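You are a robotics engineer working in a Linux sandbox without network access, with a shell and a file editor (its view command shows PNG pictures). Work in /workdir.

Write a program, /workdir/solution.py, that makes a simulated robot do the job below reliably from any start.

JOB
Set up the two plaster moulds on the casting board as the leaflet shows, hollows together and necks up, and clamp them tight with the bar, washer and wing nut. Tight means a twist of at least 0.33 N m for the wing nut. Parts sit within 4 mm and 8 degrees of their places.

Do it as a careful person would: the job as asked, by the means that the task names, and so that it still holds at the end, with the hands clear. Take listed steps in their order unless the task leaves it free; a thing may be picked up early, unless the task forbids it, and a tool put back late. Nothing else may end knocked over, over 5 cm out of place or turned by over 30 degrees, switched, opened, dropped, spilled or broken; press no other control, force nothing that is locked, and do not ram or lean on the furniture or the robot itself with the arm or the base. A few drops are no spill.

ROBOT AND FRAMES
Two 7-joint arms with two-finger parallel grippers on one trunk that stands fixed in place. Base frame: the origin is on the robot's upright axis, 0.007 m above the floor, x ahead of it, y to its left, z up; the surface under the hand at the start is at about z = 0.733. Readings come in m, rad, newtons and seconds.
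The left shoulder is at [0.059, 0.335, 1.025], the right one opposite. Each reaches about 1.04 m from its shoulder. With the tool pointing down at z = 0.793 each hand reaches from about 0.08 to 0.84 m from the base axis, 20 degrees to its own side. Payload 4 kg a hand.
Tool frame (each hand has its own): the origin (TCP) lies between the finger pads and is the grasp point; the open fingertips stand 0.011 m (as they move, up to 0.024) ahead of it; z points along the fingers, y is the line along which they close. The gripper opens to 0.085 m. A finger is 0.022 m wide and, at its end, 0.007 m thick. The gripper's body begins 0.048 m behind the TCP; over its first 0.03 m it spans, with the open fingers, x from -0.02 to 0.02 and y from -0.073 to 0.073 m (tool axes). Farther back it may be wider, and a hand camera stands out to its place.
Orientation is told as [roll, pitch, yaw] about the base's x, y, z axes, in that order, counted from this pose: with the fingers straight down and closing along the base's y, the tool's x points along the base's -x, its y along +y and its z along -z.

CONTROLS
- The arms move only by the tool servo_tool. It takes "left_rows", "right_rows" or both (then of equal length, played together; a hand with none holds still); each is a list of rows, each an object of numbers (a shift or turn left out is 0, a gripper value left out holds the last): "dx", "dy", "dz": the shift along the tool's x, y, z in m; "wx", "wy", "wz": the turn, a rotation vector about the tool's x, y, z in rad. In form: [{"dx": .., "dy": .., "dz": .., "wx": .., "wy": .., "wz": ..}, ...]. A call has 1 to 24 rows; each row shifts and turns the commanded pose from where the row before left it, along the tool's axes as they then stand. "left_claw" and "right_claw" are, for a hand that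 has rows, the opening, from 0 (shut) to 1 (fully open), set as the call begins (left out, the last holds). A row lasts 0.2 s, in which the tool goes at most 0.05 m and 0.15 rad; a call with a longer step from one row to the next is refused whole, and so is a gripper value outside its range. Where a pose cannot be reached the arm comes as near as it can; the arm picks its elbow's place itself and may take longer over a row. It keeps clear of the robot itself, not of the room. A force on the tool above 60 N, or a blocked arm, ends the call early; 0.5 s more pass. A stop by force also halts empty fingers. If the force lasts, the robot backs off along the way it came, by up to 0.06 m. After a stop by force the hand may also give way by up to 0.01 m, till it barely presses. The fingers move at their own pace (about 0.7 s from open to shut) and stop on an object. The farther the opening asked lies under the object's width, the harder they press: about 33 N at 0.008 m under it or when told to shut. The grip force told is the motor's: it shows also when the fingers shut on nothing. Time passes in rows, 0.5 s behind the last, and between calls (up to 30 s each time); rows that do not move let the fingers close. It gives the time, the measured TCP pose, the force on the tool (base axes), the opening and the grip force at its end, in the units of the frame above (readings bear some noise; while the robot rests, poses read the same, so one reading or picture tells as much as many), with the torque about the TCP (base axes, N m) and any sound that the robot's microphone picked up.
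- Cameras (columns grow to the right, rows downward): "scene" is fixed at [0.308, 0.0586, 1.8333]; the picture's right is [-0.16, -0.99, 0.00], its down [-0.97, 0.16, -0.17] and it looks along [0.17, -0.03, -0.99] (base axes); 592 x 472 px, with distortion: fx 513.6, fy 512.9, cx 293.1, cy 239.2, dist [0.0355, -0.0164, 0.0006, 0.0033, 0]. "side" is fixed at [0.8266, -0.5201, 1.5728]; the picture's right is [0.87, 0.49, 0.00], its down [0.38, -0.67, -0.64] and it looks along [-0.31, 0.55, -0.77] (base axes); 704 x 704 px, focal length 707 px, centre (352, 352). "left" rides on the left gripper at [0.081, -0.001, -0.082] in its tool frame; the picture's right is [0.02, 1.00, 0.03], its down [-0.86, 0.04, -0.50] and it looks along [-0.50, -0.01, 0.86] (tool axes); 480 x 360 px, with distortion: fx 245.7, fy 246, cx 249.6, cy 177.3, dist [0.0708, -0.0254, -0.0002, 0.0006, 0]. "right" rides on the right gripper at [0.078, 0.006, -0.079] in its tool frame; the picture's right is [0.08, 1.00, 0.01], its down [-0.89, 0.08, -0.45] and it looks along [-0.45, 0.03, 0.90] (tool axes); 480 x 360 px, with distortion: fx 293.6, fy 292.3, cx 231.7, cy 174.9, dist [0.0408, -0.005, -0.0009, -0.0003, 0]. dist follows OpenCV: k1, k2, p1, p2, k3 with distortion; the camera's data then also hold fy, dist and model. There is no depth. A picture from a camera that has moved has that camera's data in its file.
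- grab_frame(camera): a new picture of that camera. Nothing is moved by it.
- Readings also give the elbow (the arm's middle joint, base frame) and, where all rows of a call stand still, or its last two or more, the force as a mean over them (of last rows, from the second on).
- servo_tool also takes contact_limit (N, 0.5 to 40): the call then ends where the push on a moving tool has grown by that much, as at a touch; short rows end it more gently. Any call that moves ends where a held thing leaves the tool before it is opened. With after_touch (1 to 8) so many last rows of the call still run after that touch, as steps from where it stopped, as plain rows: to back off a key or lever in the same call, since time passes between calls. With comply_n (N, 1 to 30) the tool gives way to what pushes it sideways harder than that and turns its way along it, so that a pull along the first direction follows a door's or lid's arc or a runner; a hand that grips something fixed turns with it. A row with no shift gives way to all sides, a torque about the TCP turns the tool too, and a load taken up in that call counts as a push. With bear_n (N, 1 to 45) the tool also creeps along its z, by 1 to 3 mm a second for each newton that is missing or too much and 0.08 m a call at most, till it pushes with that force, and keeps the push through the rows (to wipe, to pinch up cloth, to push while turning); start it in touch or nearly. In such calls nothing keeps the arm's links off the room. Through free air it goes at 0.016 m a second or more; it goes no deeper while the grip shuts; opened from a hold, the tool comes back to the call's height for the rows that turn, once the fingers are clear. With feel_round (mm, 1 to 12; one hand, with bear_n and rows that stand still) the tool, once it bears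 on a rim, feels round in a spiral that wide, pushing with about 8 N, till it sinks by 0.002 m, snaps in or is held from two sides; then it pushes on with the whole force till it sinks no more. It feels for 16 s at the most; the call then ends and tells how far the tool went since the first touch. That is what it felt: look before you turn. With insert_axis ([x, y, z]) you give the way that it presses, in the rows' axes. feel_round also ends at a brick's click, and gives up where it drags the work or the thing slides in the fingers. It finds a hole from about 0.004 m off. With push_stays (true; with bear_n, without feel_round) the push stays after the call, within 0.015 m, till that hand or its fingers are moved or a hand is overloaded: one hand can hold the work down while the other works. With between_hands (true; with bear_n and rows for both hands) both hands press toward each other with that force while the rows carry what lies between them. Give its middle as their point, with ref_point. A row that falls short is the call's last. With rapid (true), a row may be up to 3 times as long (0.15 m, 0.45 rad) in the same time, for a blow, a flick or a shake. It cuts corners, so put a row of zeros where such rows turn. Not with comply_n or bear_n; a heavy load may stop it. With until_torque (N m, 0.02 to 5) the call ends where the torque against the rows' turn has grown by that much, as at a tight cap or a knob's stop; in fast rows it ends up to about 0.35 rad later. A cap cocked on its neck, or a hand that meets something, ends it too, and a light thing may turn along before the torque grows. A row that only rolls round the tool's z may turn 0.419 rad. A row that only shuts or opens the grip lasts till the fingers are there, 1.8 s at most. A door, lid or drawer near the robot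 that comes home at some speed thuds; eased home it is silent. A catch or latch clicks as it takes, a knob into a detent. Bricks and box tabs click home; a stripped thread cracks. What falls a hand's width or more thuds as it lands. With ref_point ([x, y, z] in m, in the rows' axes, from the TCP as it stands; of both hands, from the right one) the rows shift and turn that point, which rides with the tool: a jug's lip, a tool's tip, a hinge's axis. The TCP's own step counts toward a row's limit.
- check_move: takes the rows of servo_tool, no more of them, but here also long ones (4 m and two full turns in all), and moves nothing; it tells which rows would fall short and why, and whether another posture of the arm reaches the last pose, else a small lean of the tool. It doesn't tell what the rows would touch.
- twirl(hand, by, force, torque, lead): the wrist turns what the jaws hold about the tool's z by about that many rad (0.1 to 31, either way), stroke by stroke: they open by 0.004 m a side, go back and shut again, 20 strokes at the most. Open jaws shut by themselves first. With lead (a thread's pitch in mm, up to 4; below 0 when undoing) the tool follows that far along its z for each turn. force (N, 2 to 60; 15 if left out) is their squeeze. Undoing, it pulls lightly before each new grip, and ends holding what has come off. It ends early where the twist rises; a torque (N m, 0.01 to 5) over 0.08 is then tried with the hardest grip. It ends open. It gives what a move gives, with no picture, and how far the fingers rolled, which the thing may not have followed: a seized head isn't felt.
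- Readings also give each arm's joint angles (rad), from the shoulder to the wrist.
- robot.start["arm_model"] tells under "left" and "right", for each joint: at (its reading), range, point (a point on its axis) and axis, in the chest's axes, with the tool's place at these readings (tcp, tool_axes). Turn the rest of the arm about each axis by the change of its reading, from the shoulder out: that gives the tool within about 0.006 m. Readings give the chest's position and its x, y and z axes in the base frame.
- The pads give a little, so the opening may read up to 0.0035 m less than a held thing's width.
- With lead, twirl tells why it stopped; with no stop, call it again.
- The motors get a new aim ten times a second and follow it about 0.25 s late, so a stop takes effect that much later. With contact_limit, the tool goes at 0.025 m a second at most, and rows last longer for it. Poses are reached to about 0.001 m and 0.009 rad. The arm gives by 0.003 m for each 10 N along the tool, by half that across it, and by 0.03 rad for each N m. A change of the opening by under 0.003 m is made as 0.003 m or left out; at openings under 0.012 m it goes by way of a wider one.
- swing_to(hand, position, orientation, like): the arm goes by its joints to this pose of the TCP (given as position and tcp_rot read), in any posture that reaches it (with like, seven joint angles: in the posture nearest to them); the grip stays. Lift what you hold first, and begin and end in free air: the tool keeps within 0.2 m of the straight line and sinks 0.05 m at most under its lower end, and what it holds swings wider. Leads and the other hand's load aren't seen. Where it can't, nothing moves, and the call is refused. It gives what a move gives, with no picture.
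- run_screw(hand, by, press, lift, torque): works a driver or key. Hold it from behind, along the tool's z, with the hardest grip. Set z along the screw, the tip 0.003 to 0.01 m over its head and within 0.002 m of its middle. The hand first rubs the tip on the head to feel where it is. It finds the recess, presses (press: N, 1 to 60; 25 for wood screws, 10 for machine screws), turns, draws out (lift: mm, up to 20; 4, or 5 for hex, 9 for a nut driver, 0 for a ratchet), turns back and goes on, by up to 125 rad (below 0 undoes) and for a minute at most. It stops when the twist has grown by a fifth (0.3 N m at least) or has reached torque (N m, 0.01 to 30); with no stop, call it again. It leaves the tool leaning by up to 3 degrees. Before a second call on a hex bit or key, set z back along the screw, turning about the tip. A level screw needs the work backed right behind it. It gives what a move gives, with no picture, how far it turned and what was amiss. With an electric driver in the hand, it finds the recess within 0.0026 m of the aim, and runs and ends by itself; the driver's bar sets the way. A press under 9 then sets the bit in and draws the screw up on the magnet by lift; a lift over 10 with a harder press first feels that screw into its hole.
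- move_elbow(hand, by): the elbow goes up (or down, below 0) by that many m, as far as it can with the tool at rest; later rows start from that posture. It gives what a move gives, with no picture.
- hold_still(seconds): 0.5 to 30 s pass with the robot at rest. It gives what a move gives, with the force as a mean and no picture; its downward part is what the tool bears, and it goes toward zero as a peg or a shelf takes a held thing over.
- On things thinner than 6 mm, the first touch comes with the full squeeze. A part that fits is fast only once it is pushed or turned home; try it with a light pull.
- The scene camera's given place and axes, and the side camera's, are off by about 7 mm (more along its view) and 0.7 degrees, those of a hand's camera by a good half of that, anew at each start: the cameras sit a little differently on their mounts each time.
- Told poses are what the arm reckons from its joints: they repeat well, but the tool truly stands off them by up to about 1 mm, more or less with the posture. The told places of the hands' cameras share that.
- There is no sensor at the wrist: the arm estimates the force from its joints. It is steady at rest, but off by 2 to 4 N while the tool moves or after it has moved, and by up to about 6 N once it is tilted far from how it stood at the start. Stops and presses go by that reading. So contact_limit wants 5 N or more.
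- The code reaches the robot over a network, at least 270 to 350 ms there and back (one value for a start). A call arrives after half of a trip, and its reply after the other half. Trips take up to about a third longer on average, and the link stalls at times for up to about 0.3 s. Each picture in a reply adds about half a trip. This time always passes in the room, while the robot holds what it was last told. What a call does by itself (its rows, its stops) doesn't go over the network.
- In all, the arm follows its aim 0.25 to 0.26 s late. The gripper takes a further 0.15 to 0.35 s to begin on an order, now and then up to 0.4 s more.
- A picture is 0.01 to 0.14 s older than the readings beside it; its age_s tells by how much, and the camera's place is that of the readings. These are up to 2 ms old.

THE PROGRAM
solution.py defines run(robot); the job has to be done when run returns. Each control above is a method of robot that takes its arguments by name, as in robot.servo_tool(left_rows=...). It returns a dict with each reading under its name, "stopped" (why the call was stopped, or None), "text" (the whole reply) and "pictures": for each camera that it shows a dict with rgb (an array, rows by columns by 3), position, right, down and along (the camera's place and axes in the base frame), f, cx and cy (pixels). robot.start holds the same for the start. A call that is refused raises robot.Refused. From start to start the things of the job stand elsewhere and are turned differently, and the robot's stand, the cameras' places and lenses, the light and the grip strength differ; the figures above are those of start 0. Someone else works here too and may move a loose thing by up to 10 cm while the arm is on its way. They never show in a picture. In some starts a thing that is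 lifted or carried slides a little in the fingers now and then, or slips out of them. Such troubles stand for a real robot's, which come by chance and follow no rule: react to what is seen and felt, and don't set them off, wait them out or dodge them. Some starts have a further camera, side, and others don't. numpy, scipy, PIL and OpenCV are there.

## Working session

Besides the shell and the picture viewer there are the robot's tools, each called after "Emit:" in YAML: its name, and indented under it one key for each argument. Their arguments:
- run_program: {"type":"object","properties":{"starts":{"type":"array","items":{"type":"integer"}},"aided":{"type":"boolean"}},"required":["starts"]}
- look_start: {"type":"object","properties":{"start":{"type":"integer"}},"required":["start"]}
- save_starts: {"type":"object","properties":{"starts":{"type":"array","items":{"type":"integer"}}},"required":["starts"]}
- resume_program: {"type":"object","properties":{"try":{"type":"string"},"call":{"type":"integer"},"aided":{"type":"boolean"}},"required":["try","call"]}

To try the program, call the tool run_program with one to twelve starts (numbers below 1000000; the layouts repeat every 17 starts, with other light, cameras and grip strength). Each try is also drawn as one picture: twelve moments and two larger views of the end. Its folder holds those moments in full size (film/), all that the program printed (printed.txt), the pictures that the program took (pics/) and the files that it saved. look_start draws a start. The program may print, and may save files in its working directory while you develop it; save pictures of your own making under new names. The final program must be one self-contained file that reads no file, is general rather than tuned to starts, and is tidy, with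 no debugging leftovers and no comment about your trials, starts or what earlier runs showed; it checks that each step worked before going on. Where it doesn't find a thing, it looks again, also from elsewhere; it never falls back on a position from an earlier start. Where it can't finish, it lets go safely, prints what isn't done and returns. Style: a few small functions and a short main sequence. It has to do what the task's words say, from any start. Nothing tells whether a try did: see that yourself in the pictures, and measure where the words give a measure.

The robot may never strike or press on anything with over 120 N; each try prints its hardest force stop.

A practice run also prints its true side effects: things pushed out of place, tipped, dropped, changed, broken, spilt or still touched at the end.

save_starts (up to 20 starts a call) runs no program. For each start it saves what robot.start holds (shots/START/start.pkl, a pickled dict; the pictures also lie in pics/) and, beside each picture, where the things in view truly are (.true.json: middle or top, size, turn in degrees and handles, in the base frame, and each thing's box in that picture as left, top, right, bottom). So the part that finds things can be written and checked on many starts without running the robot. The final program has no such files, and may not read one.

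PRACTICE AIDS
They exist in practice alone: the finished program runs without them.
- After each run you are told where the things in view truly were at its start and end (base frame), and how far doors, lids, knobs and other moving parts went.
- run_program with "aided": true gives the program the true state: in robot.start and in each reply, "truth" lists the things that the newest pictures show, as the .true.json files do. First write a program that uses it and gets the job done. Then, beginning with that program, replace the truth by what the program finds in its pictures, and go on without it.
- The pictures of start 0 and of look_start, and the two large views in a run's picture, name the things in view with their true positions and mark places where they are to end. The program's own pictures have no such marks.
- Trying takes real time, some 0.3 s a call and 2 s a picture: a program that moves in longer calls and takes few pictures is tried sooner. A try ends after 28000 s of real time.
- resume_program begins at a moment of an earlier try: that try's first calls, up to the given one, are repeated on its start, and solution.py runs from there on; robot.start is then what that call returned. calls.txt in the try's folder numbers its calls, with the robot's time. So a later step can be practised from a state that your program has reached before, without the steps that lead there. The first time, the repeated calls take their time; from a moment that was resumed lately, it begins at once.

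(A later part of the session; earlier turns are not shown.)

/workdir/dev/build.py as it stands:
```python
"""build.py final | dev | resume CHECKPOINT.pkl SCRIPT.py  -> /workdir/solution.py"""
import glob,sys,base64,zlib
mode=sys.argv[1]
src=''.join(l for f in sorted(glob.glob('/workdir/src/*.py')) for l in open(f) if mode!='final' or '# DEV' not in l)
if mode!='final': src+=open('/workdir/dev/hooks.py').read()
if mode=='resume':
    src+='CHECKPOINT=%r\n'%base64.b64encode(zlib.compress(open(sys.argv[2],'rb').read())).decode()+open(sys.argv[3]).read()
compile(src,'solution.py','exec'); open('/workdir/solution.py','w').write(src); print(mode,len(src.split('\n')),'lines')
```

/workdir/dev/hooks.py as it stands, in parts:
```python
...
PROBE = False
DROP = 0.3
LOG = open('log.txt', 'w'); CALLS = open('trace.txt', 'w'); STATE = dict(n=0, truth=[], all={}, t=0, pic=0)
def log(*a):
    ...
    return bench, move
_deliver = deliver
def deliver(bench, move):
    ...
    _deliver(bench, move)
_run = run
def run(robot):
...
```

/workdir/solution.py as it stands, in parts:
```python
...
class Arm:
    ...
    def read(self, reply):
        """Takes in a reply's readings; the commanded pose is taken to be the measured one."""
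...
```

```bash
cd /workdir && cat src/f_arm.py src/g_plan.py
```

```text
# ---------------------------------------------------------------- the arms

DOWN = np.diag([-1.0, 1.0, -1.0, 1.0])
UPPER_ARM, FOREARM, HAND = 0.4208, 0.3143, 0.3095
WIDE_OPEN = 0.085


class Stuck(Exception):
    """The job can't go on."""


class Dropped(Exception):
    """The held thing has left the fingers."""


class Arm:
    def __init__(self, robot, name):
        self.robot, self.name = robot, name
        self.side = 1 if name == "left" else -1
        self.shoulder = np.add(robot.start["chest position"], robot.start["arm_model"][name]["point"][1])
        self.correction = np.eye(4)     # how its camera sits against the told place
        self.holding = 0.0              # the width of what it holds
        self.read(robot.start)

    def read(self, reply):
        """Takes in a reply's readings; the commanded pose is taken to be the measured one."""
        self.pose = shift(*reply[self.name + "_position"])
        self.pose[:3, :3] = Rotation.from_euler("xyz", reply[self.name + "_tcp_rot"]).as_matrix() @ DOWN[:3, :3]
        self.aim = self.pose.copy()
        self.opening = reply[self.name + "_opening"]
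        self.joints = reply[self.name + "_joint angles"]
        self.twist = reply[self.name + "_ft_torque"][2]
        self.reply = reply
        if self.opening < self.holding - 8 * MM:
            self.holding = 0.0
            raise Dropped("a part has left the fingers")

    def call(self, control, **arguments):
        self.read(getattr(self.robot, control)(hand=self.name, **arguments))

    def posture(self, poses):
        """The joint angles, with the elbow up, for a tool pose or an array of them."""
        wrist = poses[..., :3, 3] - HAND * poses[..., :3, 2] - self.shoulder
        span, way = np.minimum(norm(wrist), UPPER_ARM + FOREARM - 1e-6)[..., None], unit(wrist)
        along = np.minimum((UPPER_ARM ** 2 - FOREARM ** 2 + span ** 2) / (2 * span), UPPER_ARM)
        upper = along * way + np.sqrt(UPPER_ARM ** 2 - along ** 2) * unit(UP - way * way[..., 2:])
        fore, upper, elbow_axis = unit(span * way - upper), unit(upper), unit(np.cross(UP, way))
        wrist_axis = np.cross(fore, poses[..., :3, 2])
        x, y, z = (dot(fore, poses[..., :3, k]) for k in range(3))
        return np.array([-self.side * np.arctan2(way[..., 1], way[..., 0]),
                         np.arctan2(dot(upper, np.cross(elbow_axis, UP)), upper[..., 2]),
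                         0 * x, np.arccos(np.clip(dot(upper, fore), -1, 1)),
                         self.side * np.arctan2(dot(np.cross(elbow_axis, wrist_axis), fore), dot(elbow_axis, wrist_axis)),
                         np.arccos(np.clip(z, -1, 1)), -self.side * np.arctan2(y, x)])

    def strain(self, poses):
        """A cost for how near tool poses bring the joints to their limits; infinite out of reach."""
        swivel, _, _, elbow, twist, bend, roll = np.abs(self.posture(poses))
        cost = np.maximum(0.75 - elbow, 0) + np.maximum(elbow - 2.3, 0) + 2 * np.maximum(roll - 2.75, 0)
        within = (swivel < 2) & (elbow > 0.48) & (elbow < 2.45) & (twist < 2.6) & (bend > 0.25) & (bend < 1.9)
        return np.where(within, cost, np.inf)

    def leaned(self, pose):
        """The pose, tilted about the TCP as little as brings it within reach."""
        axis = unit(np.cross(UP, pose[:3, 3] - self.shoulder)) @ pose[:3, :3]
        tilted = (pose @ turn(*(axis * angle)) for angle in sorted(np.linspace(-0.7, 0.7, 57), key=abs))
        return next((other for other in tilted if self.strain(other) < np.inf), pose)

    def swing(self, goal, detours=2):
        """Goes to the goal by the joints, ending with the elbow up; failing that, by way of an upright pose."""
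        angles = Rotation.from_matrix((goal @ DOWN)[:3, :3]).as_euler("xyz")
        try:
            self.call("swing_to", position=goal[:3, 3].tolist(), orientation=angles.tolist(),
                      like=np.clip(self.posture(goal), -2.9, 2.9).tolist())
        except self.robot.Refused:
            if not detours:
                raise
            yaw = bearing(2 * self.shoulder - goal[:3, 3] - self.pose[:3, 3])
            height = max(goal[2, 3], self.pose[2, 3]) + 0.04
            self.swing(level(*self.shoulder[:2], height, yaw) @ shift(-0.45) @ DOWN, detours - 1)
            self.swing(goal, detours - 1)

    def move(self, goal, step=0.03, swing=0.12, opening=None, **options):
        """Moves in a straight line; tells whether it got there without a stop."""
        way, spin = goal[:3, 3] - self.aim[:3, 3], rotvec(inv(self.aim) @ goal)
        count = int(max(norm(way) / step, norm(spin) / swing)) + 1
        poses = [shift(*(way * t)) @ self.aim @ turn(*(spin * t)) for t in np.linspace(0, 1, count + 1)]
        steps = [inv(a) @ b for a, b in zip(poses, poses[1:])]
        if not self.play([[*step[:3, 3], *rotvec(step)] for step in steps], opening, **options):
            return False
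        miss = inv(self.pose) @ goal
        arrived = norm(miss[:3, 3]) < 3 * MM and norm(rotvec(miss)) < 0.03
        if arrived:
            self.aim = self.pose @ nudge(0.5 * np.concatenate([miss[:3, 3], rotvec(miss)]))
        return arrived

    def play(self, steps, opening=None, **options):
        """Plays rows of shifts and turns in the tool's axes; tells whether they ran without a stop."""
        rows = [dict(zip(("dx", "dy", "dz", "wx", "wy", "wz"), map(float, step))) for step in steps]
        if opening is not None:
            options[self.name + "_claw"] = float(np.clip(opening / WIDE_OPEN, 0, 1))
        for first in range(0, len(rows), 24):
            self.read(self.robot.servo_tool(**{self.name + "_rows": rows[first:first + 24]}, **options))
            if self.reply["stopped"]:
                return False
        return True

    def roll(self, angle, rows, **options):
        return self.play([[0, 0, 0, 0, 0, angle / rows]] * rows, **options)

    def creep(self, goal, step=0.02, force=7):
        """Moves slowly, and stops at a touch."""
        return self.move(goal, step, contact_limit=force)

    def feel_table(self, width):
        """Touches the table with the open fingertips, and rises so far that they will shut just clear of it."""
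        self.creep(shift(z=-0.015) @ self.aim, step=1.2 * MM, force=6)
        growth = (tip_ahead(width) - tip_ahead(self.opening)) * -self.pose[2, 2]
        self.move(shift(z=growth + 0.5 * MM) @ self.pose)

    def grip(self, width):
        """Shuts on a thing of that width; tells whether it is there."""
        self.play([np.zeros(6)], width - 0.012)
        self.holding = width if abs(self.opening + MM - width) < 3.5 * MM else 0.0
        return self.holding > 0

    def release(self, opening):
        self.holding = 0.0
        self.play([np.zeros(6)], opening)

    def look(self):
        return View(self.robot.grab_frame(camera=self.name)["pictures"][self.name], self)


# ---------------------------------------------------------------- choosing grasps

class Relief:
    """The height of what stands at each spot of the table, a little widened."""
    CELL = 2 * MM

    def __init__(self, things, table):
        self.table, self.heights = table, np.full((900, 600), table, np.float32)
        boxes = [box for thing in things for box in apply(thing.pose, corners(thing.shape.boxes))]
        for box in sorted(boxes, key=lambda box: box[:, 2].max()):
            cv2.fillConvexPoly(self.heights, cv2.convexHull(self.cells(box)), box[:, 2].max())
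        self.heights[:, :int(0.16 / self.CELL)] = 0.89      # the robot's own chest
        self.heights = cv2.dilate(self.heights, np.ones((3, 3)))

    def cells(self, points):
        return np.clip(np.round(points[..., :2] / self.CELL) + [0, 450], 0, [599, 899]).astype(np.int32)

    def at(self, points, values=None):
        column, row = self.cells(points).T
        return (self.heights if values is None else values)[row, column]

    def admits(self, tool, width, gap):
        """Whether the hand can come down to there, with that gap beside a thing of that width."""
        points = apply(tool, hand_points(width, gap))
        return np.all(points[:, 2] > self.at(points) + 0.8 * MM)

    def room(self, area):
        """How far each spot lies from anything that stands and from the rim of the area."""
        inside = cv2.fillConvexPoly(np.zeros(self.heights.shape, np.uint8), cv2.convexHull(self.cells(area)), 1)
        return cv2.distanceTransform(inside * (self.heights < self.table + MM), cv2.DIST_L2, 5) * self.CELL


@functools.cache
def hand_points(width, gap):
    """Points all over the hand as it shuts from the gap to the width, with a margin behind the fingertips."""
    opening = min(width + 2 * gap, WIDE_OPEN + 0.01)
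    points = []
    for low, high in [*hand_boxes(width)[:6], *hand_boxes(opening)[:6], *hand_boxes(width, 5 * MM)[6:]]:
        counts = np.ceil((high - low) / (9 * MM)).astype(int)
        grid = np.array(list(itertools.product(*(np.linspace(0, 1, count + 1) for count in counts))))
        points.append(low + (high - low) * grid[((grid == 0) | (grid == 1)).any(1)])
    return np.concatenate(points)


@functools.cache
def grasps_of(shape):
    """Tool poses on the shape from all sides and at several depths, with their widths and costs."""
    grasps = []
    for yaw, (width, height, bite), cost in shape.pinches:
        depths = [(shift(aside, 0, bite - back - tip_ahead(width)), cost + 30 * back + 10 * abs(aside))
                  for back in np.arange(0, bite - MM, MM) for aside in np.array([0, -5, 5, -8, 8]) * MM]
        for flip, pitch in itertools.product((0, np.pi), np.radians(np.arange(0, 360, 5))):
            approach = level(0, 0, height, yaw + flip) @ turn(y=pitch) @ DOWN
            if apply(inv(approach @ depths[0][0]), shape.edges[:, 0])[:, 2].min() > -0.044:
                grasps += [(approach @ depth, width, price) for depth, price in depths]
    return tuple(map(np.array, zip(*grasps)))


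def effort(arm, tools, widths, table):
    """The cost of each tool pose: infinite where the fingers don't close level, or the hand meets the table."""
    sideways, across, down = tools[:, 2, :3].T
    tilt = np.arccos(np.clip(-down, -1, 1))
    lowest = np.min([tip_ahead(widths) * down - 0.011 * abs(sideways),
                     -0.067 * down - 0.061 * sideways, -0.067 * down + 0.108 * sideways], 0)
    fine = (abs(across) < 0.45) & (tilt < 1.25) & (tools[:, 2, 3] + lowest > table + 0.8 * MM)
    cost = np.full(len(tools), np.inf)
    cost[fine] = arm.strain(tools[fine]) + 0.3 * tilt[fine] + 0.5 * tilt[fine] ** 2
    return cost


@dataclasses.dataclass
class Move:
    """One carry: which arm takes which thing, how, and where to."""
    cost: float
    arm: Arm
    thing: Thing
    grasp: np.ndarray       # the tool's pose in the thing's frame
    width: float
    gap: float              # between each open finger and the thing
    goal: np.ndarray
    seat: object = None


def cheapest(moves):
    return min((move for move in moves if move), key=lambda move: move.cost, default=None)


def best_move(arms, relief, thing, goals, onward=lambda goal: 0.0):
    """The cheapest way to carry a thing to one of the goals, each a cost and a pose, or None.

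    onward(goal) is the cost of going on from there.
    """
    grasps, widths, costs = grasps_of(thing.shape)
    best, bound = None, np.inf

    @functools.cache
    def gap(k):
        return next((gap for gap in (9 * MM, 4 * MM) if relief.admits(thing.pose @ grasps[k], widths[k], 1.3 * gap)), 0)

    for arm in arms:
        taking = costs + effort(arm, thing.pose @ grasps, widths, relief.table)
        for price, goal in goals:
            usable, later = np.flatnonzero(taking + price < bound), None
            totals = taking[usable] + price + effort(arm, goal @ grasps[usable], widths[usable], relief.table)
            for total, k in sorted(zip(totals[totals < bound], usable[totals < bound])):
                if total + (later or 0) >= bound:
                    break
                if not gap(k):
                    taking[k] = np.inf
                elif relief.admits(goal @ grasps[k], widths[k], 6 * MM):
                    later = onward(goal) if later is None else later
                    total += later + 0.3 * (gap(k) < 5 * MM)
                    if total < bound:
                        best, bound = Move(total, arm, thing, grasps[k], widths[k], gap(k), goal), total
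    return best


def free_places(relief, area, shape, rests):
    """Poses in which the shape can be let go on free parts of the table, each with a cost."""
    room = relief.room(area)
    left, places = np.minimum(room, 0.1), []
    for _ in range(14):
        column, row = cv2.minMaxLoc(left + room / 100)[3]
        cv2.circle(left, (column, row), 40, -1, -1)
        for rest, yaw in itertools.product(rests, np.arange(12) * np.pi / 6):
            pose = level(column * relief.CELL, (row - 450) * relief.CELL, 0, yaw) @ resting(shape, rest, relief.table)
            around = relief.at(apply(pose, shape.edges[::3, 0]), room).min()
            if around > 0.012:
                places.append((8 * max(0.07 - around, 0), pose))
    return sorted(places, key=lambda place: place[0])
```

```bash
cd /workdir && cat src/h_bench.py src/i_work.py
```

```text
# ---------------------------------------------------------------- what stands where

@dataclasses.dataclass(eq=False)
class Seat:
    """Where a part belongs: a pose on the first of a group of things that move as one."""
    shape: Shape
    group: list
    offset: np.ndarray
    mouth: float            # how far above the seat the part meets what guides it
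    joins: list             # the group that the part belongs to once it is seated
    part: Thing = None

    def pose(self):
        return self.group[0].pose @ self.offset

    def goals(self):
        """The poses in which the part may sit."""
        count = 16 if self.shape.size[0] < 0.03 else round(2 * np.pi / self.shape.period)
        return [(0.0, self.pose() @ turn(z=2 * np.pi * k / count)) for k in range(count)]

    def fill(self, pose):
        self.part = Thing(self.shape, twin(self.shape, pose, self.pose()))
        self.joins.append(self.part)

    def vacate(self):
        self.joins.remove(self.part)
        self.part = None


class Bench:
    """The arms, and what is known of the things on the table."""

    def __init__(self, robot):
        self.arms = [Arm(robot, "left"), Arm(robot, "right")]
        self.table, self.steps, self.area = ROUGH_TABLE, [], None
        self.board = self.leaflet = None
        self.loose = []     # parts still to be fetched
        self.views = []     # pictures since anything was last moved
        self.random = np.random.default_rng(0)

    def things(self, but=None):
        seated = [seat.part for step in self.steps for seat in step]
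        return [thing for thing in (self.board, self.leaflet, *seated, *self.loose) if thing and thing is not but]

    def relief(self, but=None):
        return Relief(self.things(but), self.table)

    def next_seats(self):
        """The open seats of the first step that isn't done."""
        return next(filter(None, ([seat for seat in step if not seat.part] for step in self.steps)), [])

    def missing(self):
        shapes = [seat.shape for step in self.steps for seat in step if not seat.part]
        for thing in self.loose:
            shapes.remove(thing.shape)
        return shapes

    def travel(self, arm, tool, load=None):
        """Rises, and swings to a pose over the tool pose, with the hand and its load above all on the way."""
        for other in self.arms:
            if other is not arm and other.pose[1, 3] * other.side < 0.57:
                self.park(other)
        self.cross(arm, tool, load)

    def cross(self, arm, tool, load=None):
        ends = [complex(*(pose[:2, 3] - arm.shoulder[:2])) for pose in (arm.pose, tool)]
        arc = np.geomspace(*ends, 30)[:, None] + np.outer([0.04, 0.08, 0.12], np.exp(1j * np.arange(19) / 3)).ravel()
        below = self.relief().at(np.stack([arc.real, arc.imag], -1) + arm.shoulder[:2]).max()
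        points = hand_points(WIDE_OPEN / 2, 0)
        if load:
            points = np.concatenate([points, apply(inv(load.grasp), load.thing.shape.edges[:, 0])])
        sag = 0.03 if max(arm.pose[2, 2], tool[2, 2]) < -0.9 else 0.06
        clear = max(below, self.table + (self.board.shape.size[2] if self.leaflet else 0.26)) + sag
        start, end = (shift(z=max(clear - apply(pose, points)[:, 2].min(), 0)) @ pose for pose in (arm.pose, tool))
        if start[2, 3] > arm.pose[2, 3] + 0.06:
            arm.move(shift(z=0.03) @ arm.aim, step=0.015)
        if start[2, 3] > arm.pose[2, 3] + 5 * MM:
            arm.move(arm.leaned(start))
        arm.swing(arm.leaned(end))

    def park(self, arm):
        self.cross(arm, level(0.3, 0.58 * arm.side, self.table + 0.31, -arm.side * np.pi / 2) @ DOWN)

    def look_from(self, arm, tool):
        self.travel(arm, tool)
        if arm.opening < WIDE_OPEN - MM:
            arm.release(WIDE_OPEN)
        self.views.append(arm.look())
        return self.views[-1]

    def survey(self, scatter=0.0):
        """Takes pictures of the whole table; with scatter, from other places than before."""
        for arm in self.arms:
            for x, y in ((0.38, 0.52), (0.4, 0.15), (0.58, 0.22), (0.6, 0.52)):
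                spot = [x, y * arm.side, self.table + 0.315, -arm.side * np.pi / 2]
                spot += scatter * self.random.uniform(-1, 1, 4) * [0.06, 0.1, 0, 1.2]
                self.look_from(arm, level(*spot) @ DOWN)

    def look_round(self):
        """Takes pictures of the board from three sides with each hand."""
        for arm, (spin, tilt) in itertools.product(self.arms[::-1], ((1.1, 0.2), (np.pi, 0.0), (5.2, 0.2))):
            yaw = bearing(self.board.middle() - arm.shoulder) + spin * arm.side
            self.look_from(arm, level(*(self.board.pose[:3, 3] + 0.24 * UP), yaw) @ turn(y=tilt) @ DOWN)
        return self.views[-6:]

    def find_missing(self):
        found = find_things(self.views, self.missing(), self.table, self.things())
        log_found(found)  # DEV
        self.loose += found

    def seek(self):
        """Looks for the parts whose places aren't known, from more and more places."""
        for look_again in (None, self.survey, self.look_round, lambda: self.survey(1.0), lambda: self.survey(1.0)):
            if look_again and self.missing():
                look_again()
            if self.missing():
                self.find_missing()
            for shape in self.missing() if len(self.views) > 14 else ():
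                self.loose += filter(None, [find_propped(self.views, shape, self.board, self.things())])
                log("propped?"), log_found(self.loose[-1:])  # DEV
        if self.missing():
            raise Stuck(f"a {self.missing()[0].name} is nowhere to be seen")

    def sits(self, views, part, spin=0.01):
        """Whether the views show a part within 4 mm and 8 degrees of where it is meant to be."""
        def place(x):
            return [part.pose @ shift(z=part.shape.size[2]) @ nudge(x) @ shift(z=-part.shape.size[2])] * len(views)

        sightings = [(view, part.shape, self.things(but=part)) for view in views]
        x, share = fit(sightings, place, [2 * MM, 2 * MM, 0.3 * MM, 0.005, 0.005, spin if part.shape.period else 1e-4])
        log_seated(self, views, part, x, share)  # DEV
        return share > PLAIN and norm(x[:3]) < 4 * MM and norm(x[3:]) < max(np.radians(8), 2 * spin)

    def inspect(self):
        """After a mishap, looks anew where the board stands and whether the latest parts are in their seats."""
        board, views = self.board, self.look_round()
        if track(views, [board], self.things()) < PLAIN:
            self.views = views
            self.survey()
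            found = find_board(self.views, board.shape, [self.table], rise=0.5 * MM)
            if not found:
                raise Stuck("the casting board is nowhere to be seen")
            change = twin(board.shape, found.pose, board.pose) @ inv(board.pose)
            for thing in set(self.things(but=self.leaflet)) - set(self.loose):
                thing.pose = change @ thing.pose
            views = self.look_round()
        for seat in [seat for step in self.steps for seat in step if seat.part][:-5:-1]:
            if not self.sits(views, seat.part):
                seat.vacate()

    def refit(self, view, thing, thorough):
        """The best reading of a loose thing from a new view; if thorough, also of how it lies."""
        shape, others = thing.shape, self.things(but=thing)
        best, share = settle([view], shape, thing.pose, others, reaches=(7, 5, 3, 2, 2))
        STATE["scores"] = best.score, share  # DEV
        best.score, best.credit = max(best.score, share - 0.1), 1.07 * best.credit
        rests = [thing.pose] if best.score < CERTAIN else []
        if thorough and view.shows(shape, thing.pose, others) > 0.9:
            rests += [resting(shape, rest, self.table) for rest in shape.rests]
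        rivals = [rival for rest in rests for rival in guesses([view], shape, rest, [thing.middle()], others)]
        return likeliest([best, *(rival for rival in rivals if rival.score > 0.85 * LIKELY[shape.stuff])])

    def review(self, view, wanted):
        """Refits the things near the wanted one; forgets those that have gone, and looks for them in the view."""
        self.views.append(view)
        for thing in list(self.loose):
            shape, near = thing.shape, norm(thing.middle() - wanted.middle()) < 0.22
            if near and view.shows(shape, thing.pose, self.things(but=thing)) > (0.5 if thing is wanted else 0.9):
                best = self.refit(view, thing, thorough=thing is wanted)
                log_review(thing, best, thing is wanted, view)  # DEV
                if best.score < 0.85 * LIKELY[shape.stuff]:
                    self.loose.remove(thing)
                    self.views = [view]
                elif thing is wanted or apart(shape, thing.pose, best.pose) > 5 * MM and best.score > CERTAIN:
                    thing.pose = twin(shape, best.pose, thing.pose)
        if self.missing():
            self.find_missing()

    def board_gone(self, view):
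        board = Thing(self.board.shape, self.board.pose)
        others = self.things(but=self.board)
        return view.shows(board.shape, board.pose, others) > 0.4 and track([view], [board], others) < FOUND


def leaflet_steps(board, scale):
    """The seats of all parts, step by step as the leaflet shows them."""
    foot, half, collar, bar, washer, nut = shapes = [
        foot_shape(), half_shape(), collar_shape(), bar_shape(), washer_shape(), nut_shape()]
    for shape in shapes:
        shape.rescale(scale)

    def seat(shape, group, x, z, mouth, yaw=0.0, joins=None):
        offset = level(x * scale * MM, 0, z * scale * MM, yaw)
        return Seat(shape, group, offset, mouth * scale * MM, group if joins is None else joins)

    base, moulds = [board], ([], [])
    return [[seat(foot, base, x, 20.3, 6.3, joins=mould) for x, mould in zip((-66, 66), moulds)],
            [seat(half, mould, 19.1, 15.8, 9.2) for mould in moulds],
            [seat(half, mould, -19.1, 15.8, 9.2, np.pi) for mould in moulds],
            [seat(collar, mould, 0, 91.9, 9.2) for mould in moulds],
            [seat(bar, base, 0, 137.6, 38.3, joins=[])],
            [seat(washer, base, 0, 151.9, 24, joins=[])],
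            [seat(nut, base, 0, 167, 8.9, joins=[])]]


def take_stock(bench):
    """Finds the board and the leaflet, calibrates the cameras on the board, and then finds the parts."""
    for attempt in range(3):
        bench.views, bench.leaflet = [], None
        bench.survey(scatter=min(attempt, 1))
        board = bench.board = find_board(bench.views, board_shape(), ROUGH_TABLE + np.array([-0.012, 0.012]), 0.02)
        bench.leaflet = board and find_leaflet(bench.views, board.pose[2, 3])
        if not bench.leaflet:
            continue
        bench.table = board.pose[2, 3]
        views = [view for view in bench.views if view.shows(board.shape, board.pose) > 0.6] + bench.look_round()
        board.pose, scale, share = calibrate(views, bench.arms, board.shape, board.pose)
        log("calibrated", board.pose[:3, 3] * 1000, scale, share)  # DEV
        for view in bench.views:
            view.pose = view.told @ view.arm.correction
        board.shape.rescale(scale)
        if share > 0.5 and not any(map(bench.board_gone, views)):
            bench.table, bench.steps = board.pose[2, 3], leaflet_steps(board, scale)
            bench.leaflet = find_leaflet(bench.views, bench.table) or bench.leaflet
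            bench.seek()
            bench.area = np.concatenate([apply(t.pose, corners(t.shape.boxes)[0]) for t in bench.things()])
            return
        for arm in bench.arms:
            arm.correction = np.eye(4)
    raise Stuck("the casting board or the leaflet is nowhere to be seen")


# ---------------------------------------------------------------- carrying parts

def direct_move(bench, relief, thing, seats):
    """The cheapest move of a thing straight into one of the seats."""
    moves = [(best_move(bench.arms, relief, thing, seat.goals()), seat) for seat in seats if thing.upright()]
    return cheapest(dataclasses.replace(move, seat=seat) for move, seat in moves if move and move.cost < 2)


def side_move(bench, thing, seats):
    """The cheapest move that stands a thing where it can go on into a seat, else lays it where it can be stood up."""
    shape, relief = thing.shape, bench.relief(but=thing)
    leans = [turn(y=lean) for lean in ((0, -0.35, 0.35) if shape.stuff == "steel" else (0,))]      # it rights itself
    sides = [rest @ turn(z=k * shape.period) for rest in shape.rests[1:] for k in range(1 + (shape.period < 4))]
    stands, lies = (free_places(relief, bench.area, shape, rests) for rests in (leans, sides))

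    def seating(goal):
        move = direct_move(bench, relief, Thing(shape, level(*goal[:2, 3], bench.table, yaw_of(goal))), seats)
        return move.cost if move else 3.0

    def standing_up(goal):
        return 0.0 if best_move(bench.arms, relief, Thing(shape, goal), stands[:72]) else 3.0 - goal[2, 2]

    return (best_move(bench.arms, relief, thing, stands, seating)
            or not thing.upright() and best_move(bench.arms, relief, thing, lies, standing_up))


def clearing_move(bench, thing, part):
    """The cheapest move that takes a thing away from a part that it is in the way of."""
    relief = bench.relief(but=thing)
    return best_move(bench.arms, relief, thing, free_places(relief, bench.area, thing.shape, [np.eye(4)]),
                     lambda goal: 20 * max(0.25 - norm(goal[:3, 3] - part.middle()), 0))


def next_move(bench, seats):
    """A move into one of the seats, else one that brings a part nearer to that, else one that clears the way."""
    parts = [thing for thing in bench.loose if thing.shape is seats[0].shape]
    neighbours = sorted(bench.loose, key=lambda thing: norm(thing.middle() - parts[0].middle()))[1:3]
    move = (cheapest(direct_move(bench, bench.relief(but=part), part, seats) for part in parts)
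            or cheapest(side_move(bench, part, seats) for part in parts)
            or next(filter(None, (clearing_move(bench, thing, parts[0]) for thing in neighbours)), None))
    if not move:
        raise Stuck(f"no hand can get at the {seats[0].shape.name}")
    log_move(move)  # DEV
    return move


def pick(bench, move):
    """Takes the thing, looking again on the way down; tells whether it is in the hand."""
    arm, thing, planned = move.arm, move.thing, move.thing.pose

    def still_there():
        bench.review(arm.look(), thing)
        if bench.board_gone(bench.views[-1]):
            log("BOARD GONE")  # DEV
            return bench.inspect()
        return (not bench.missing() and thing in bench.loose and apart(thing.shape, planned, thing.pose) < 8 * MM
                and bench.relief(but=thing).admits(shift(z=MM) @ thing.pose @ move.grasp, move.width, move.gap / 2))

    bench.travel(arm, planned @ move.grasp)
    if not still_there():
        return False
    hover = shift(z=max(0.06, bench.table + 0.12 - (planned @ move.grasp)[2, 3]))
    arm.move(arm.leaned(hover @ thing.pose @ move.grasp), opening=move.width + 2 * move.gap)
    if not (still_there() and lower(arm, thing.pose @ move.grasp) and still_there()):
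        return False
    arm.creep(thing.pose @ move.grasp)
    if thing.shape.stuff == "dark" or thing.shape.stuff == "steel" and not thing.upright():
        arm.feel_table(move.width)
    if not arm.grip(move.width):
        arm.release(move.width + 2 * move.gap)
        return False
    bench.loose.remove(thing)
    bench.views = []
    return True


def lower(arm, tool):
    """Creeps to a pose, going on once after a stop, as the force reading may be off."""
    return arm.creep(tool) or arm.creep(tool, step=3 * MM)


def look_holding(move):
    """Takes a picture and refits the held thing's pose in the hand from it."""
    view = move.arm.look()
    grasp = held_pose(view, move.thing.shape, move.grasp)
    move.grasp = move.grasp if grasp is None else grasp
    log_held(view, move)  # DEV
    view.near.append((move.thing.shape.boxes + [[-2 * MM], [2 * MM]], view.tool @ inv(move.grasp)))
    return view


def height_over(move, place):
    return (move.arm.pose @ inv(move.grasp))[2, 3] - place[2, 3]


def let_go(bench, move):
    move.arm.release(move.width + 0.012)
    move.arm.move(move.arm.leaned(shift(z=0.06) @ move.arm.pose), step=0.015)
    bench.views = [move.arm.look()]


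def set_down(bench, move, places):
    """Sets the held thing on the table, at the first of the places where it gets all the way down."""
    for place in places:
        bench.travel(move.arm, place @ move.grasp, move)
        look_holding(move)
        if lower(move.arm, shift(z=8 * MM) @ place @ move.grasp):
            move.arm.creep(place @ move.grasp, step=2 * MM)
        if height_over(move, place) < 0.012:
            return let_go(bench, move)
    raise Stuck(f"the {move.thing.shape.name} can't be set down")


def approach(bench, move):
    """Brings the held part just over the mouth of its seat; tells whether the pictures showed the seat."""
    arm, seat = move.arm, move.seat
    spin, views = inv(seat.pose()) @ move.goal, []
    aside = 4 * MM if seat.shape.period > 4 else 0.0        # a half comes down clear of its mate
    bench.travel(arm, move.goal @ move.grasp @ shift(-0.03, 0.055), move)
    for _ in range(2):
        views.append(look_holding(move))
        share = track(views, seat.group, bench.things())
        log_track(views[-1], seat, share, bench)  # DEV
        if share < FOUND:
            return False
        move.goal = seat.pose() @ spin
        if arm.pose[2, 3] > (move.goal @ move.grasp)[2, 3] + seat.mouth + 0.015:
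            tool = move.goal @ shift(aside, 0, seat.mouth + 8 * MM) @ move.grasp
            arm.move(arm.leaned(shift(z=arm.pose[2, 3] - tool[2, 3]) @ tool), step=0.02)
            lower(arm, tool)
    arm.creep(move.goal @ shift(aside / 4, 0, seat.mouth + 2 * MM) @ move.grasp)
    return True


def insert(bench, move):
    """Lowers the held part into its seat; tells whether it went all the way."""
    for _ in range(3):
        if not approach(bench, move):
            break
        for force in (7, 11):
            move.arm.creep(shift(z=-2.5 * MM) @ move.goal @ move.grasp, step=2 * MM, force=force)
            log("   over seat %.1f" % (height_over(move, move.goal) * 1000), move.arm.reply["stopped"])  # DEV
            if height_over(move, move.goal) < 2.5 * MM:
                return True
    return False


def deliver(bench, move):
    """Brings the held thing to its goal. A part that won't go into its seat is put back, to be taken anew."""
    if not move.seat:
        set_down(bench, move, [move.goal, move.thing.pose])
    elif insert(bench, move):
        let_go(bench, move)
        move.seat.fill(move.goal)
        if not bench.sits(bench.views, move.seat.part):
            bench.inspect()
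    else:
        set_down(bench, move, [move.thing.pose])
        bench.inspect()


def carry(bench, move):
    """Makes one move. A thing that falls over the board may have gone into its seat, or have upset the moulds."""
    try:
        if pick(bench, move):
            deliver(bench, move)
    except Dropped:
        log("DROPPED")  # DEV
        where = move.arm.pose @ inv(move.grasp)
        bench.look_from(move.arm, move.arm.pose)
        if move.seat and norm(where[:2, 3] - move.goal[:2, 3]) < 0.01:
            move.seat.fill(move.goal)
        if np.all(np.abs(inv(bench.board.pose) @ where)[:2, 3] < bench.board.shape.size[:2] / 2 + 0.02):
            bench.inspect()


def assemble(bench):
    """Fills the seats in the leaflet's order."""
    tries = collections.Counter()
    while seats := bench.next_seats():
        checkpoint(bench)  # DEV
        name = seats[0].shape.name
        tries[name] += 1
        if tries[name] > 20:
            raise Stuck(f"a {name} won't go into its place")
        bench.seek()
        carry(bench, next_move(bench, seats))


# ---------------------------------------------------------------- the wing nut

TIGHT = 0.6         # N m: the 0.33 asked for, and as much again as the arm's reckoning of the twist may be off
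BEARING = 24        # N: the push on the nut that keeps the board from turning along
WING_LAG = 0.48     # rad: how far the pads slip round the hub before their edges drive the wings


def roll_left(tool, end):
    return (yaw_of(inv(tool) @ end) + 0.5) % (2 * np.pi) - 0.5


def stroke(arm, hub, end):
    """Turns the nut on till the hand is at the end pose or the nut is tight; returns the twist that it took."""
    idle = arm.twist
    if not arm.grip(hub):
        raise Stuck("the fingers don't shut on the wing nut's hub")
    checked = not arm.roll(roll_left(arm.pose, end), 24, bear_n=BEARING, until_torque=0.5)
    for _ in range(45):
        if not checked and (roll_left(arm.pose, end) < 0.05 or arm.twist - idle > TIGHT + 0.1):
            break
        checked = not arm.roll(0.1, 4, bear_n=BEARING)
    loaded = arm.twist
    arm.release(0.06)
    twist = loaded - arm.twist
    arm.play([[0, 0, -0.02, 0, 0, 0]])      # the push has left the commanded pose deeper than the tool
    return twist


def tighten(bench):
    """Screws the nut down half a turn at a time, held by its hub with the wings between the fingers."""
    washer, nut = (step[0].part for step in bench.steps[-2:])
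    hub = 0.95 * nut.shape.size[0]
    tool = nut.pose @ level(0, 0, tip_ahead(hub) - 1.5 * MM, np.pi / 2) @ DOWN
    arm = min(bench.arms, key=lambda arm: norm(tool[:3, 3] - arm.shoulder))
    end = tool @ turn(z=np.pi / 2 - arm.side * arm.posture(tool)[6])
    angle = 1 + (roll_left(tool, end) - 1) % np.pi
    bench.travel(arm, end @ turn(z=-angle))
    for _ in range(24):
        arm.move(end @ turn(z=-angle), step=0.01, opening=0.06)
        twist = stroke(arm, hub, end)
        log_nut(arm, twist)  # DEV
        if twist > TIGHT:
            break
        angle = roll_left(arm.pose, end)
        if angle < 1:
            angle += np.pi
            arm.roll(-np.pi, 8)
    else:
        raise Stuck("the wing nut doesn't get tight")
    arm.move(shift(z=0.04) @ arm.pose)
    views, height = [arm.look()], washer.pose[2, 3] + washer.shape.size[2]
    track(views, [bench.board], bench.things())
    nut.pose = level(*bench.board.pose[:2, 3], height, yaw_of(arm.pose) + np.pi / 2 + WING_LAG)
    if not bench.sits(views, nut, spin=0.3):
        raise Stuck("the wing nut is tight, but doesn't show down on the washer")


def withdraw(bench, arm):
    """Lowers whatever the hand still holds till it rests, lets go, and parks."""
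    with contextlib.suppress(Dropped):
        if arm.holding:
            arm.creep(shift(z=bench.table - arm.pose[2, 3]) @ arm.pose)
    arm.release(arm.opening + 0.02)
    with contextlib.suppress(arm.robot.Refused):
        bench.park(arm)


def run(robot):
    bench = Bench(robot)
    try:
        take_stock(bench)
        assemble(bench)
        tighten(bench)
        print("Done: both moulds are set up and clamped tight.")
    except (Stuck, Dropped, robot.Refused) as reason:
        left = [seat.shape.name for step in bench.steps for seat in step if not seat.part]
        print(f"Not done, as {reason}. Still to do: {', '.join([*left, 'tightening'] if bench.steps else ['all'])}.")
    finally:
        for arm in sorted(bench.arms, key=lambda arm: -arm.holding):
            withdraw(bench, arm)
```

```bash
cd /workdir && python3 - <<'E'
s=open('dev/hooks.py').read()
a=s.index('_deliver = deliver'); b=s.index('_run = run')
s=s[:a]+s[b:]
s=s.replace('DROP = 0.3\n','')
open('dev/hooks.py','w').write(s)
E
python3 dev/build.py dev; grep -n DROP solution.py; cat dev/digest.py
```

```text
dev 1591 lines
1384:        log("DROPPED")  # DEV
import sys,glob,re,numpy as np
for d in sorted(glob.glob(f'/workdir/runs/{sys.argv[1]}*'),key=lambda d:int(d.split('start')[1])):
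    L=open(d+'/log.txt').read().split('\n'); out=[]; tw=[]; moves=0; last=None; picked=True
    for l in L:
        f=lambda p:[float(x) for x in re.search(p,l).group(1).split()]
        show=False
        if 'MOVE' in l:
            moves+=1
            if not picked: out.append('  not picked: '+last[:125])
            last=l; picked=False; show='SIDE' in l and 'nut' not in l
        elif 'held' in l: picked=True; x=f(r'\[([-\d. ]+)\]$'); show=f(r'share ([\d.]+)')[0]<.42 or max(np.abs(x[:3]))>2.5 or abs(x[4])>60
        elif ' review ' in l: show=f(r'moved ([\d.]+)')[0]>5 or f(r' ([\d.]+) \(')[0]<.45
        elif ' other ' in l: show=True
        elif 'track' in l: show=f(r'track ([\d.]+)')[0]<.42 or ('err' in l and max(np.abs(f(r'err \[([-\d. ]+)\]')))>1.9)
        elif 'over seat' in l: show=f(r'seat ([-\d.]+)')[0]>=2; l=l[:40]
        elif 'seated' in l: x=f(r' \[([-\d. ]+)\] goal'); show=f(r' ([\d.]+) \[')[0]<.42 or max(np.abs(x[:3]))>2 or max(np.abs(x[3:5]))>50
        elif 'twist' in l: tw.append(f(r'twist ([-\d.]+)')[0])
        elif 'found' in l: show=moves>0 and 'nut' not in l or ('err' in l and max(np.abs(f(r'err \[([-\d. ]+)\]')))>3)
        elif 'probe' in l or 'inspected' in l or 'calibrated' in l or ' err ' in l or 'END' in l or not l.strip(): pass
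        else: show=True
        if show: out.append('  '+l[:135])
    T=open(d+'/trace.txt').read()
    print(d.split('/')[-1],'moves',moves,L[-2],'strokes',len(tw),tw[-3:],'sounds',re.findall(r'^(\d+) .*?((?:sound|heard)[^\]]{0,40})',T,re.M)[:8],'short',len(re.findall('out of reach',T)))
    n=int(sys.argv[2]) if len(sys.argv)>2 else 14
    print('\n'.join(out[:n]+(['  ... %d more'%(len(out)-n)] if len(out)>n else []))) if out else 0
```

Emit:
run_program:
  starts: [0,12,16,29,33,46]
  aided: true

```text
start 0: the program ran to its end; ended at 980 s after 405 calls; force stops 0; side effects: none; picture: runs/020_start0/film.png
truly, at the start (base frame, m): casting board middle [0.628, 0.045, 0.816], turned 54.0 degrees; mould foot middle [0.7, 0.25, 0.745], turned 121.0 degrees; mould collar middle [0.481, -0.316, 0.749], turned -130.0 degrees; mould half middle [0.45, 0.307, 0.773], turned -9.0 degrees; mould half middle [0.539, 0.383, 0.773], turned -81.0 degrees; mould foot middle [0.689, 0.389, 0.745], turned -75.0 degrees; mould collar middle [0.68, -0.29, 0.749], turned 92.0 degrees; mould half middle [0.406, -0.235, 0.773], turned 92.0 degrees; mould half middle [0.584, -0.304, 0.773], turned 91.0 degrees; clamp bar middle [0.429, 0.02, 0.739], turned -122.0 degrees; thrust washer middle [0.56, -0.185, 0.737], turned -123.0 degrees; wing nut middle [0.409, 0.248, 0.739], turned -34.0 degrees
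truly, at the end (base frame, m): casting board middle [0.629, 0.045, 0.816], turned 54.0 degrees; mould foot middle [0.593, -0.006, 0.764], turned 54.0 degrees; mould collar middle [0.667, 0.097, 0.855], turned 54.0 degrees; mould half middle [0.582, -0.02, 0.807], turned -126.0 degrees; mould half middle [0.656, 0.082, 0.807], turned -126.0 degrees; mould foot middle [0.667, 0.096, 0.764], turned -126.0 degrees; mould collar middle [0.593, -0.005, 0.855], turned 54.0 degrees; mould half middle [0.678, 0.111, 0.807], turned 54.0 degrees; mould half middle [0.603, 0.009, 0.807], turned 54.0 degrees; clamp bar middle [0.629, 0.046, 0.87], turned -126.0 degrees; thrust washer middle [0.629, 0.046, 0.881], turned -58.0 degrees; wing nut middle [0.629, 0.045, 0.896], turned -8.0 degrees
Done: both moulds are set up and clamped tight.

start 12: the program ran to its end; ended at 859 s after 290 calls; force stops 0; side effects: none; picture: runs/020_start12/film.png
truly, at the start (base frame, m): casting board middle [0.576, 0.069, 0.837], turned -89.0 degrees; mould foot middle [0.48, -0.153, 0.761], turned 108.0 degrees; mould collar middle [0.528, 0.483, 0.766], turned 120.0 degrees; mould half middle [0.708, 0.199, 0.791], turned 98.0 degrees; mould half middle [0.533, 0.299, 0.791], turned 62.0 degrees; mould foot middle [0.428, -0.298, 0.761], turned -75.0 degrees; mould collar middle [0.407, 0.366, 0.766], turned 43.0 degrees; mould half middle [0.656, -0.302, 0.791], turned -31.0 degrees; mould half middle [0.658, -0.197, 0.791], turned 90.0 degrees; clamp bar middle [0.388, -0.027, 0.755], turned -89.0 degrees; thrust washer middle [0.372, 0.17, 0.752], turned 21.0 degrees; wing nut middle [0.555, -0.134, 0.755], turned -81.0 degrees
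truly, at the end (base frame, m): casting board middle [0.576, 0.069, 0.837], turned -89.0 degrees; mould foot middle [0.577, 0.001, 0.781], turned 90.0 degrees; mould collar middle [0.576, 0.135, 0.88], turned 91.0 degrees; mould half middle [0.576, 0.116, 0.828], turned -90.0 degrees; mould half middle [0.576, 0.155, 0.828], turned 91.0 degrees; mould foot middle [0.576, 0.136, 0.781], turned -89.0 degrees; mould collar middle [0.577, 0.0, 0.88], turned 91.0 degrees; mould half middle [0.578, -0.019, 0.828], turned -89.0 degrees; mould half middle [0.577, 0.02, 0.828], turned 91.0 degrees; clamp bar middle [0.385, -0.032, 0.769], turned -74.0 degrees; thrust washer middle [0.372, 0.17, 0.752], turned 21.0 degrees; wing nut middle [0.555, -0.134, 0.755], turned -81.0 degrees
Not done, as a clamp bar is nowhere to be seen. Still to do: clamp bar, washer, wing nut, tightening.

start 16: the program ran to its end; ended at 1197 s after 465 calls; force stops 0; side effects: none; picture: runs/020_start16/film.png
truly, at the start (base frame, m): casting board middle [0.548, 0.09, 0.824], turned -101.0 degrees; mould foot middle [0.487, -0.395, 0.746], turned -45.0 degrees; mould collar middle [0.59, 0.412, 0.751], turned -179.0 degrees; mould half middle [0.675, 0.351, 0.777], turned -58.0 degrees; mould half middle [0.562, 0.286, 0.777], turned -124.0 degrees; mould foot middle [0.482, -0.098, 0.746], turned 173.0 degrees; mould collar middle [0.456, 0.298, 0.751], turned 128.0 degrees; mould half middle [0.384, -0.159, 0.777], turned -171.0 degrees; mould half middle [0.612, -0.375, 0.777], turned 12.0 degrees; clamp bar middle [0.401, 0.117, 0.74], turned -82.0 degrees; thrust washer middle [0.613, -0.232, 0.737], turned -80.0 degrees; wing nut middle [0.335, -0.263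, 0.74], turned -117.0 degrees; leaflet middle [0.792, 0.077, 0.865], turned -100.0 degrees
truly, at the end (base frame, m): casting board middle [0.615, 0.088, 0.824], turned -101.0 degrees; mould foot middle [0.602, 0.021, 0.767], turned -101.0 degrees; mould collar middle [0.601, 0.021, 0.867], turned -101.0 degrees; mould half middle [0.632, 0.175, 0.815], turned 79.0 degrees; mould half middle [0.624, 0.136, 0.814], turned -101.0 degrees; mould foot middle [0.628, 0.155, 0.767], turned 79.0 degrees; mould collar middle [0.628, 0.155, 0.867], turned 80.0 degrees; mould half middle [0.598, 0.002, 0.814], turned -101.0 degrees; mould half middle [0.605, 0.041, 0.814], turned 79.0 degrees; clamp bar middle [0.614, 0.087, 0.883], turned -101.0 degrees; thrust washer middle [0.614, 0.088, 0.895], turned -91.0 degrees; wing nut middle [0.615, 0.088, 0.911], turned -153.0 degrees; number twelve tile middle [0.35, -0.856, 0.761], turned -92.0 degrees; number thirteen tile middle [0.437, -0.894, 0.761], turned -96.0 degrees
Done: both moulds are set up and clamped tight.

start 29: the program ran to its end; ended at 844 s after 335 calls; force stops 0; side effects: none; picture: runs/020_start29/film.png
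truly, at the start (base frame, m): casting board middle [0.576, 0.069, 0.837], turned -89.0 degrees; mould foot middle [0.48, -0.153, 0.761], turned 108.0 degrees; mould collar middle [0.528, 0.483, 0.766], turned 120.0 degrees; mould half middle [0.708, 0.199, 0.791], turned 98.0 degrees; mould half middle [0.533, 0.299, 0.791], turned 62.0 degrees; mould foot middle [0.428, -0.298, 0.761], turned -75.0 degrees; mould collar middle [0.407, 0.366, 0.766], turned 43.0 degrees; mould half middle [0.656, -0.302, 0.791], turned -31.0 degrees; mould half middle [0.658, -0.197, 0.791], turned 90.0 degrees; clamp bar middle [0.388, -0.027, 0.755], turned -89.0 degrees; thrust washer middle [0.372, 0.17, 0.752], turned 21.0 degrees; wing nut middle [0.555, -0.134, 0.755], turned -81.0 degrees
truly, at the end (base frame, m): casting board middle [0.576, 0.069, 0.837], turned -89.0 degrees; mould foot middle [0.576, 0.135, 0.781], turned 90.0 degrees; mould collar middle [0.576, 0.135, 0.88], turned 90.0 degrees; mould half middle [0.576, 0.116, 0.828], turned -90.0 degrees; mould half middle [0.576, 0.154, 0.828], turned 90.0 degrees; mould foot middle [0.577, 0.001, 0.781], turned -89.0 degrees; mould collar middle [0.578, 0.001, 0.88], turned 91.0 degrees; mould half middle [0.578, -0.019, 0.828], turned -89.0 degrees; mould half middle [0.577, 0.02, 0.828], turned 91.0 degrees; clamp bar middle [0.576, 0.069, 0.895], turned -89.0 degrees; thrust washer middle [0.431, 0.141, 0.761], turned -154.0 degrees; wing nut middle [0.555, -0.134, 0.755], turned -81.0 degrees
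Not done, as no hand can get at the washer. Still to do: washer, wing nut, tightening.

start 33: the program ran to its end; ended at 1049 s after 435 calls; force stops 0; side effects: none; picture: runs/020_start33/film.png
truly, at the start (base frame, m): casting board middle [0.548, 0.09, 0.824], turned -101.0 degrees; mould foot middle [0.487, -0.394, 0.746], turned -45.0 degrees; mould collar middle [0.59, 0.412, 0.751], turned -179.0 degrees; mould half middle [0.675, 0.352, 0.777], turned -58.0 degrees; mould half middle [0.562, 0.286, 0.777], turned -124.0 degrees; mould foot middle [0.482, -0.098, 0.746], turned 173.0 degrees; mould collar middle [0.456, 0.298, 0.751], turned 128.0 degrees; mould half middle [0.384, -0.159, 0.777], turned -171.0 degrees; mould half middle [0.612, -0.375, 0.777], turned 13.0 degrees; clamp bar middle [0.401, 0.117, 0.74], turned -82.0 degrees; thrust washer middle [0.613, -0.232, 0.737], turned -80.0 degrees; wing nut middle [0.334, -0.263, 0.74], turned -117.0 degrees
truly, at the end (base frame, m): casting board middle [0.548, 0.09, 0.824], turned -101.0 degrees; mould foot middle [0.536, 0.023, 0.767], turned -101.0 degrees; mould collar middle [0.561, 0.157, 0.867], turned -101.0 degrees; mould half middle [0.565, 0.176, 0.815], turned 79.0 degrees; mould half middle [0.557, 0.137, 0.814], turned -101.0 degrees; mould foot middle [0.561, 0.157, 0.767], turned 79.0 degrees; mould collar middle [0.536, 0.023, 0.867], turned 79.0 degrees; mould half middle [0.532, 0.004, 0.814], turned -101.0 degrees; mould half middle [0.54, 0.042, 0.814], turned 79.0 degrees; clamp bar middle [0.549, 0.09, 0.883], turned -100.0 degrees; thrust washer middle [0.547, 0.09, 0.895], turned -1.0 degrees; wing nut middle [0.548, 0.09, 0.911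], turned -167.0 degrees; number twelve tile middle [0.351, -0.855, 0.761], turned -92.0 degrees; number thirteen tile middle [0.437, -0.894, 0.761], turned -96.0 degrees
Done: both moulds are set up and clamped tight.

start 46: the program ran to its end; ended at 1040 s after 454 calls; force stops 0; side effects: none; picture: runs/020_start46/film.png
truly, at the start (base frame, m): casting board middle [0.576, 0.069, 0.837], turned -89.0 degrees; mould foot middle [0.48, -0.153, 0.761], turned 108.0 degrees; mould collar middle [0.528, 0.483, 0.766], turned 120.0 degrees; mould half middle [0.708, 0.199, 0.791], turned 98.0 degrees; mould half middle [0.533, 0.299, 0.791], turned 62.0 degrees; mould foot middle [0.428, -0.298, 0.761], turned -75.0 degrees; mould collar middle [0.407, 0.366, 0.766], turned 43.0 degrees; mould half middle [0.656, -0.302, 0.791], turned -31.0 degrees; mould half middle [0.658, -0.197, 0.791], turned 90.0 degrees; clamp bar middle [0.388, -0.027, 0.755], turned -89.0 degrees; thrust washer middle [0.372, 0.17, 0.752], turned 21.0 degrees; wing nut middle [0.556, -0.134, 0.755], turned -81.0 degrees
truly, at the end (base frame, m): casting board middle [0.577, 0.07, 0.837], turned -90.0 degrees; mould foot middle [0.578, 0.003, 0.781], turned 90.0 degrees; mould collar middle [0.578, 0.002, 0.879], turned 90.0 degrees; mould half middle [0.578, 0.117, 0.828], turned -90.0 degrees; mould half middle [0.578, 0.156, 0.828], turned 90.0 degrees; mould foot middle [0.577, 0.137, 0.781], turned -90.0 degrees; mould collar middle [0.578, 0.136, 0.88], turned 90.0 degrees; mould half middle [0.578, 0.022, 0.828], turned 90.0 degrees; mould half middle [0.578, -0.017, 0.828], turned -90.0 degrees; clamp bar middle [0.578, 0.069, 0.895],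 turned -91.0 degrees; thrust washer middle [0.577, 0.069, 0.907], turned 132.0 degrees; wing nut middle [0.577, 0.07, 0.924], turned -52.0 degrees
Done: both moulds are set up and clamped tight.
```

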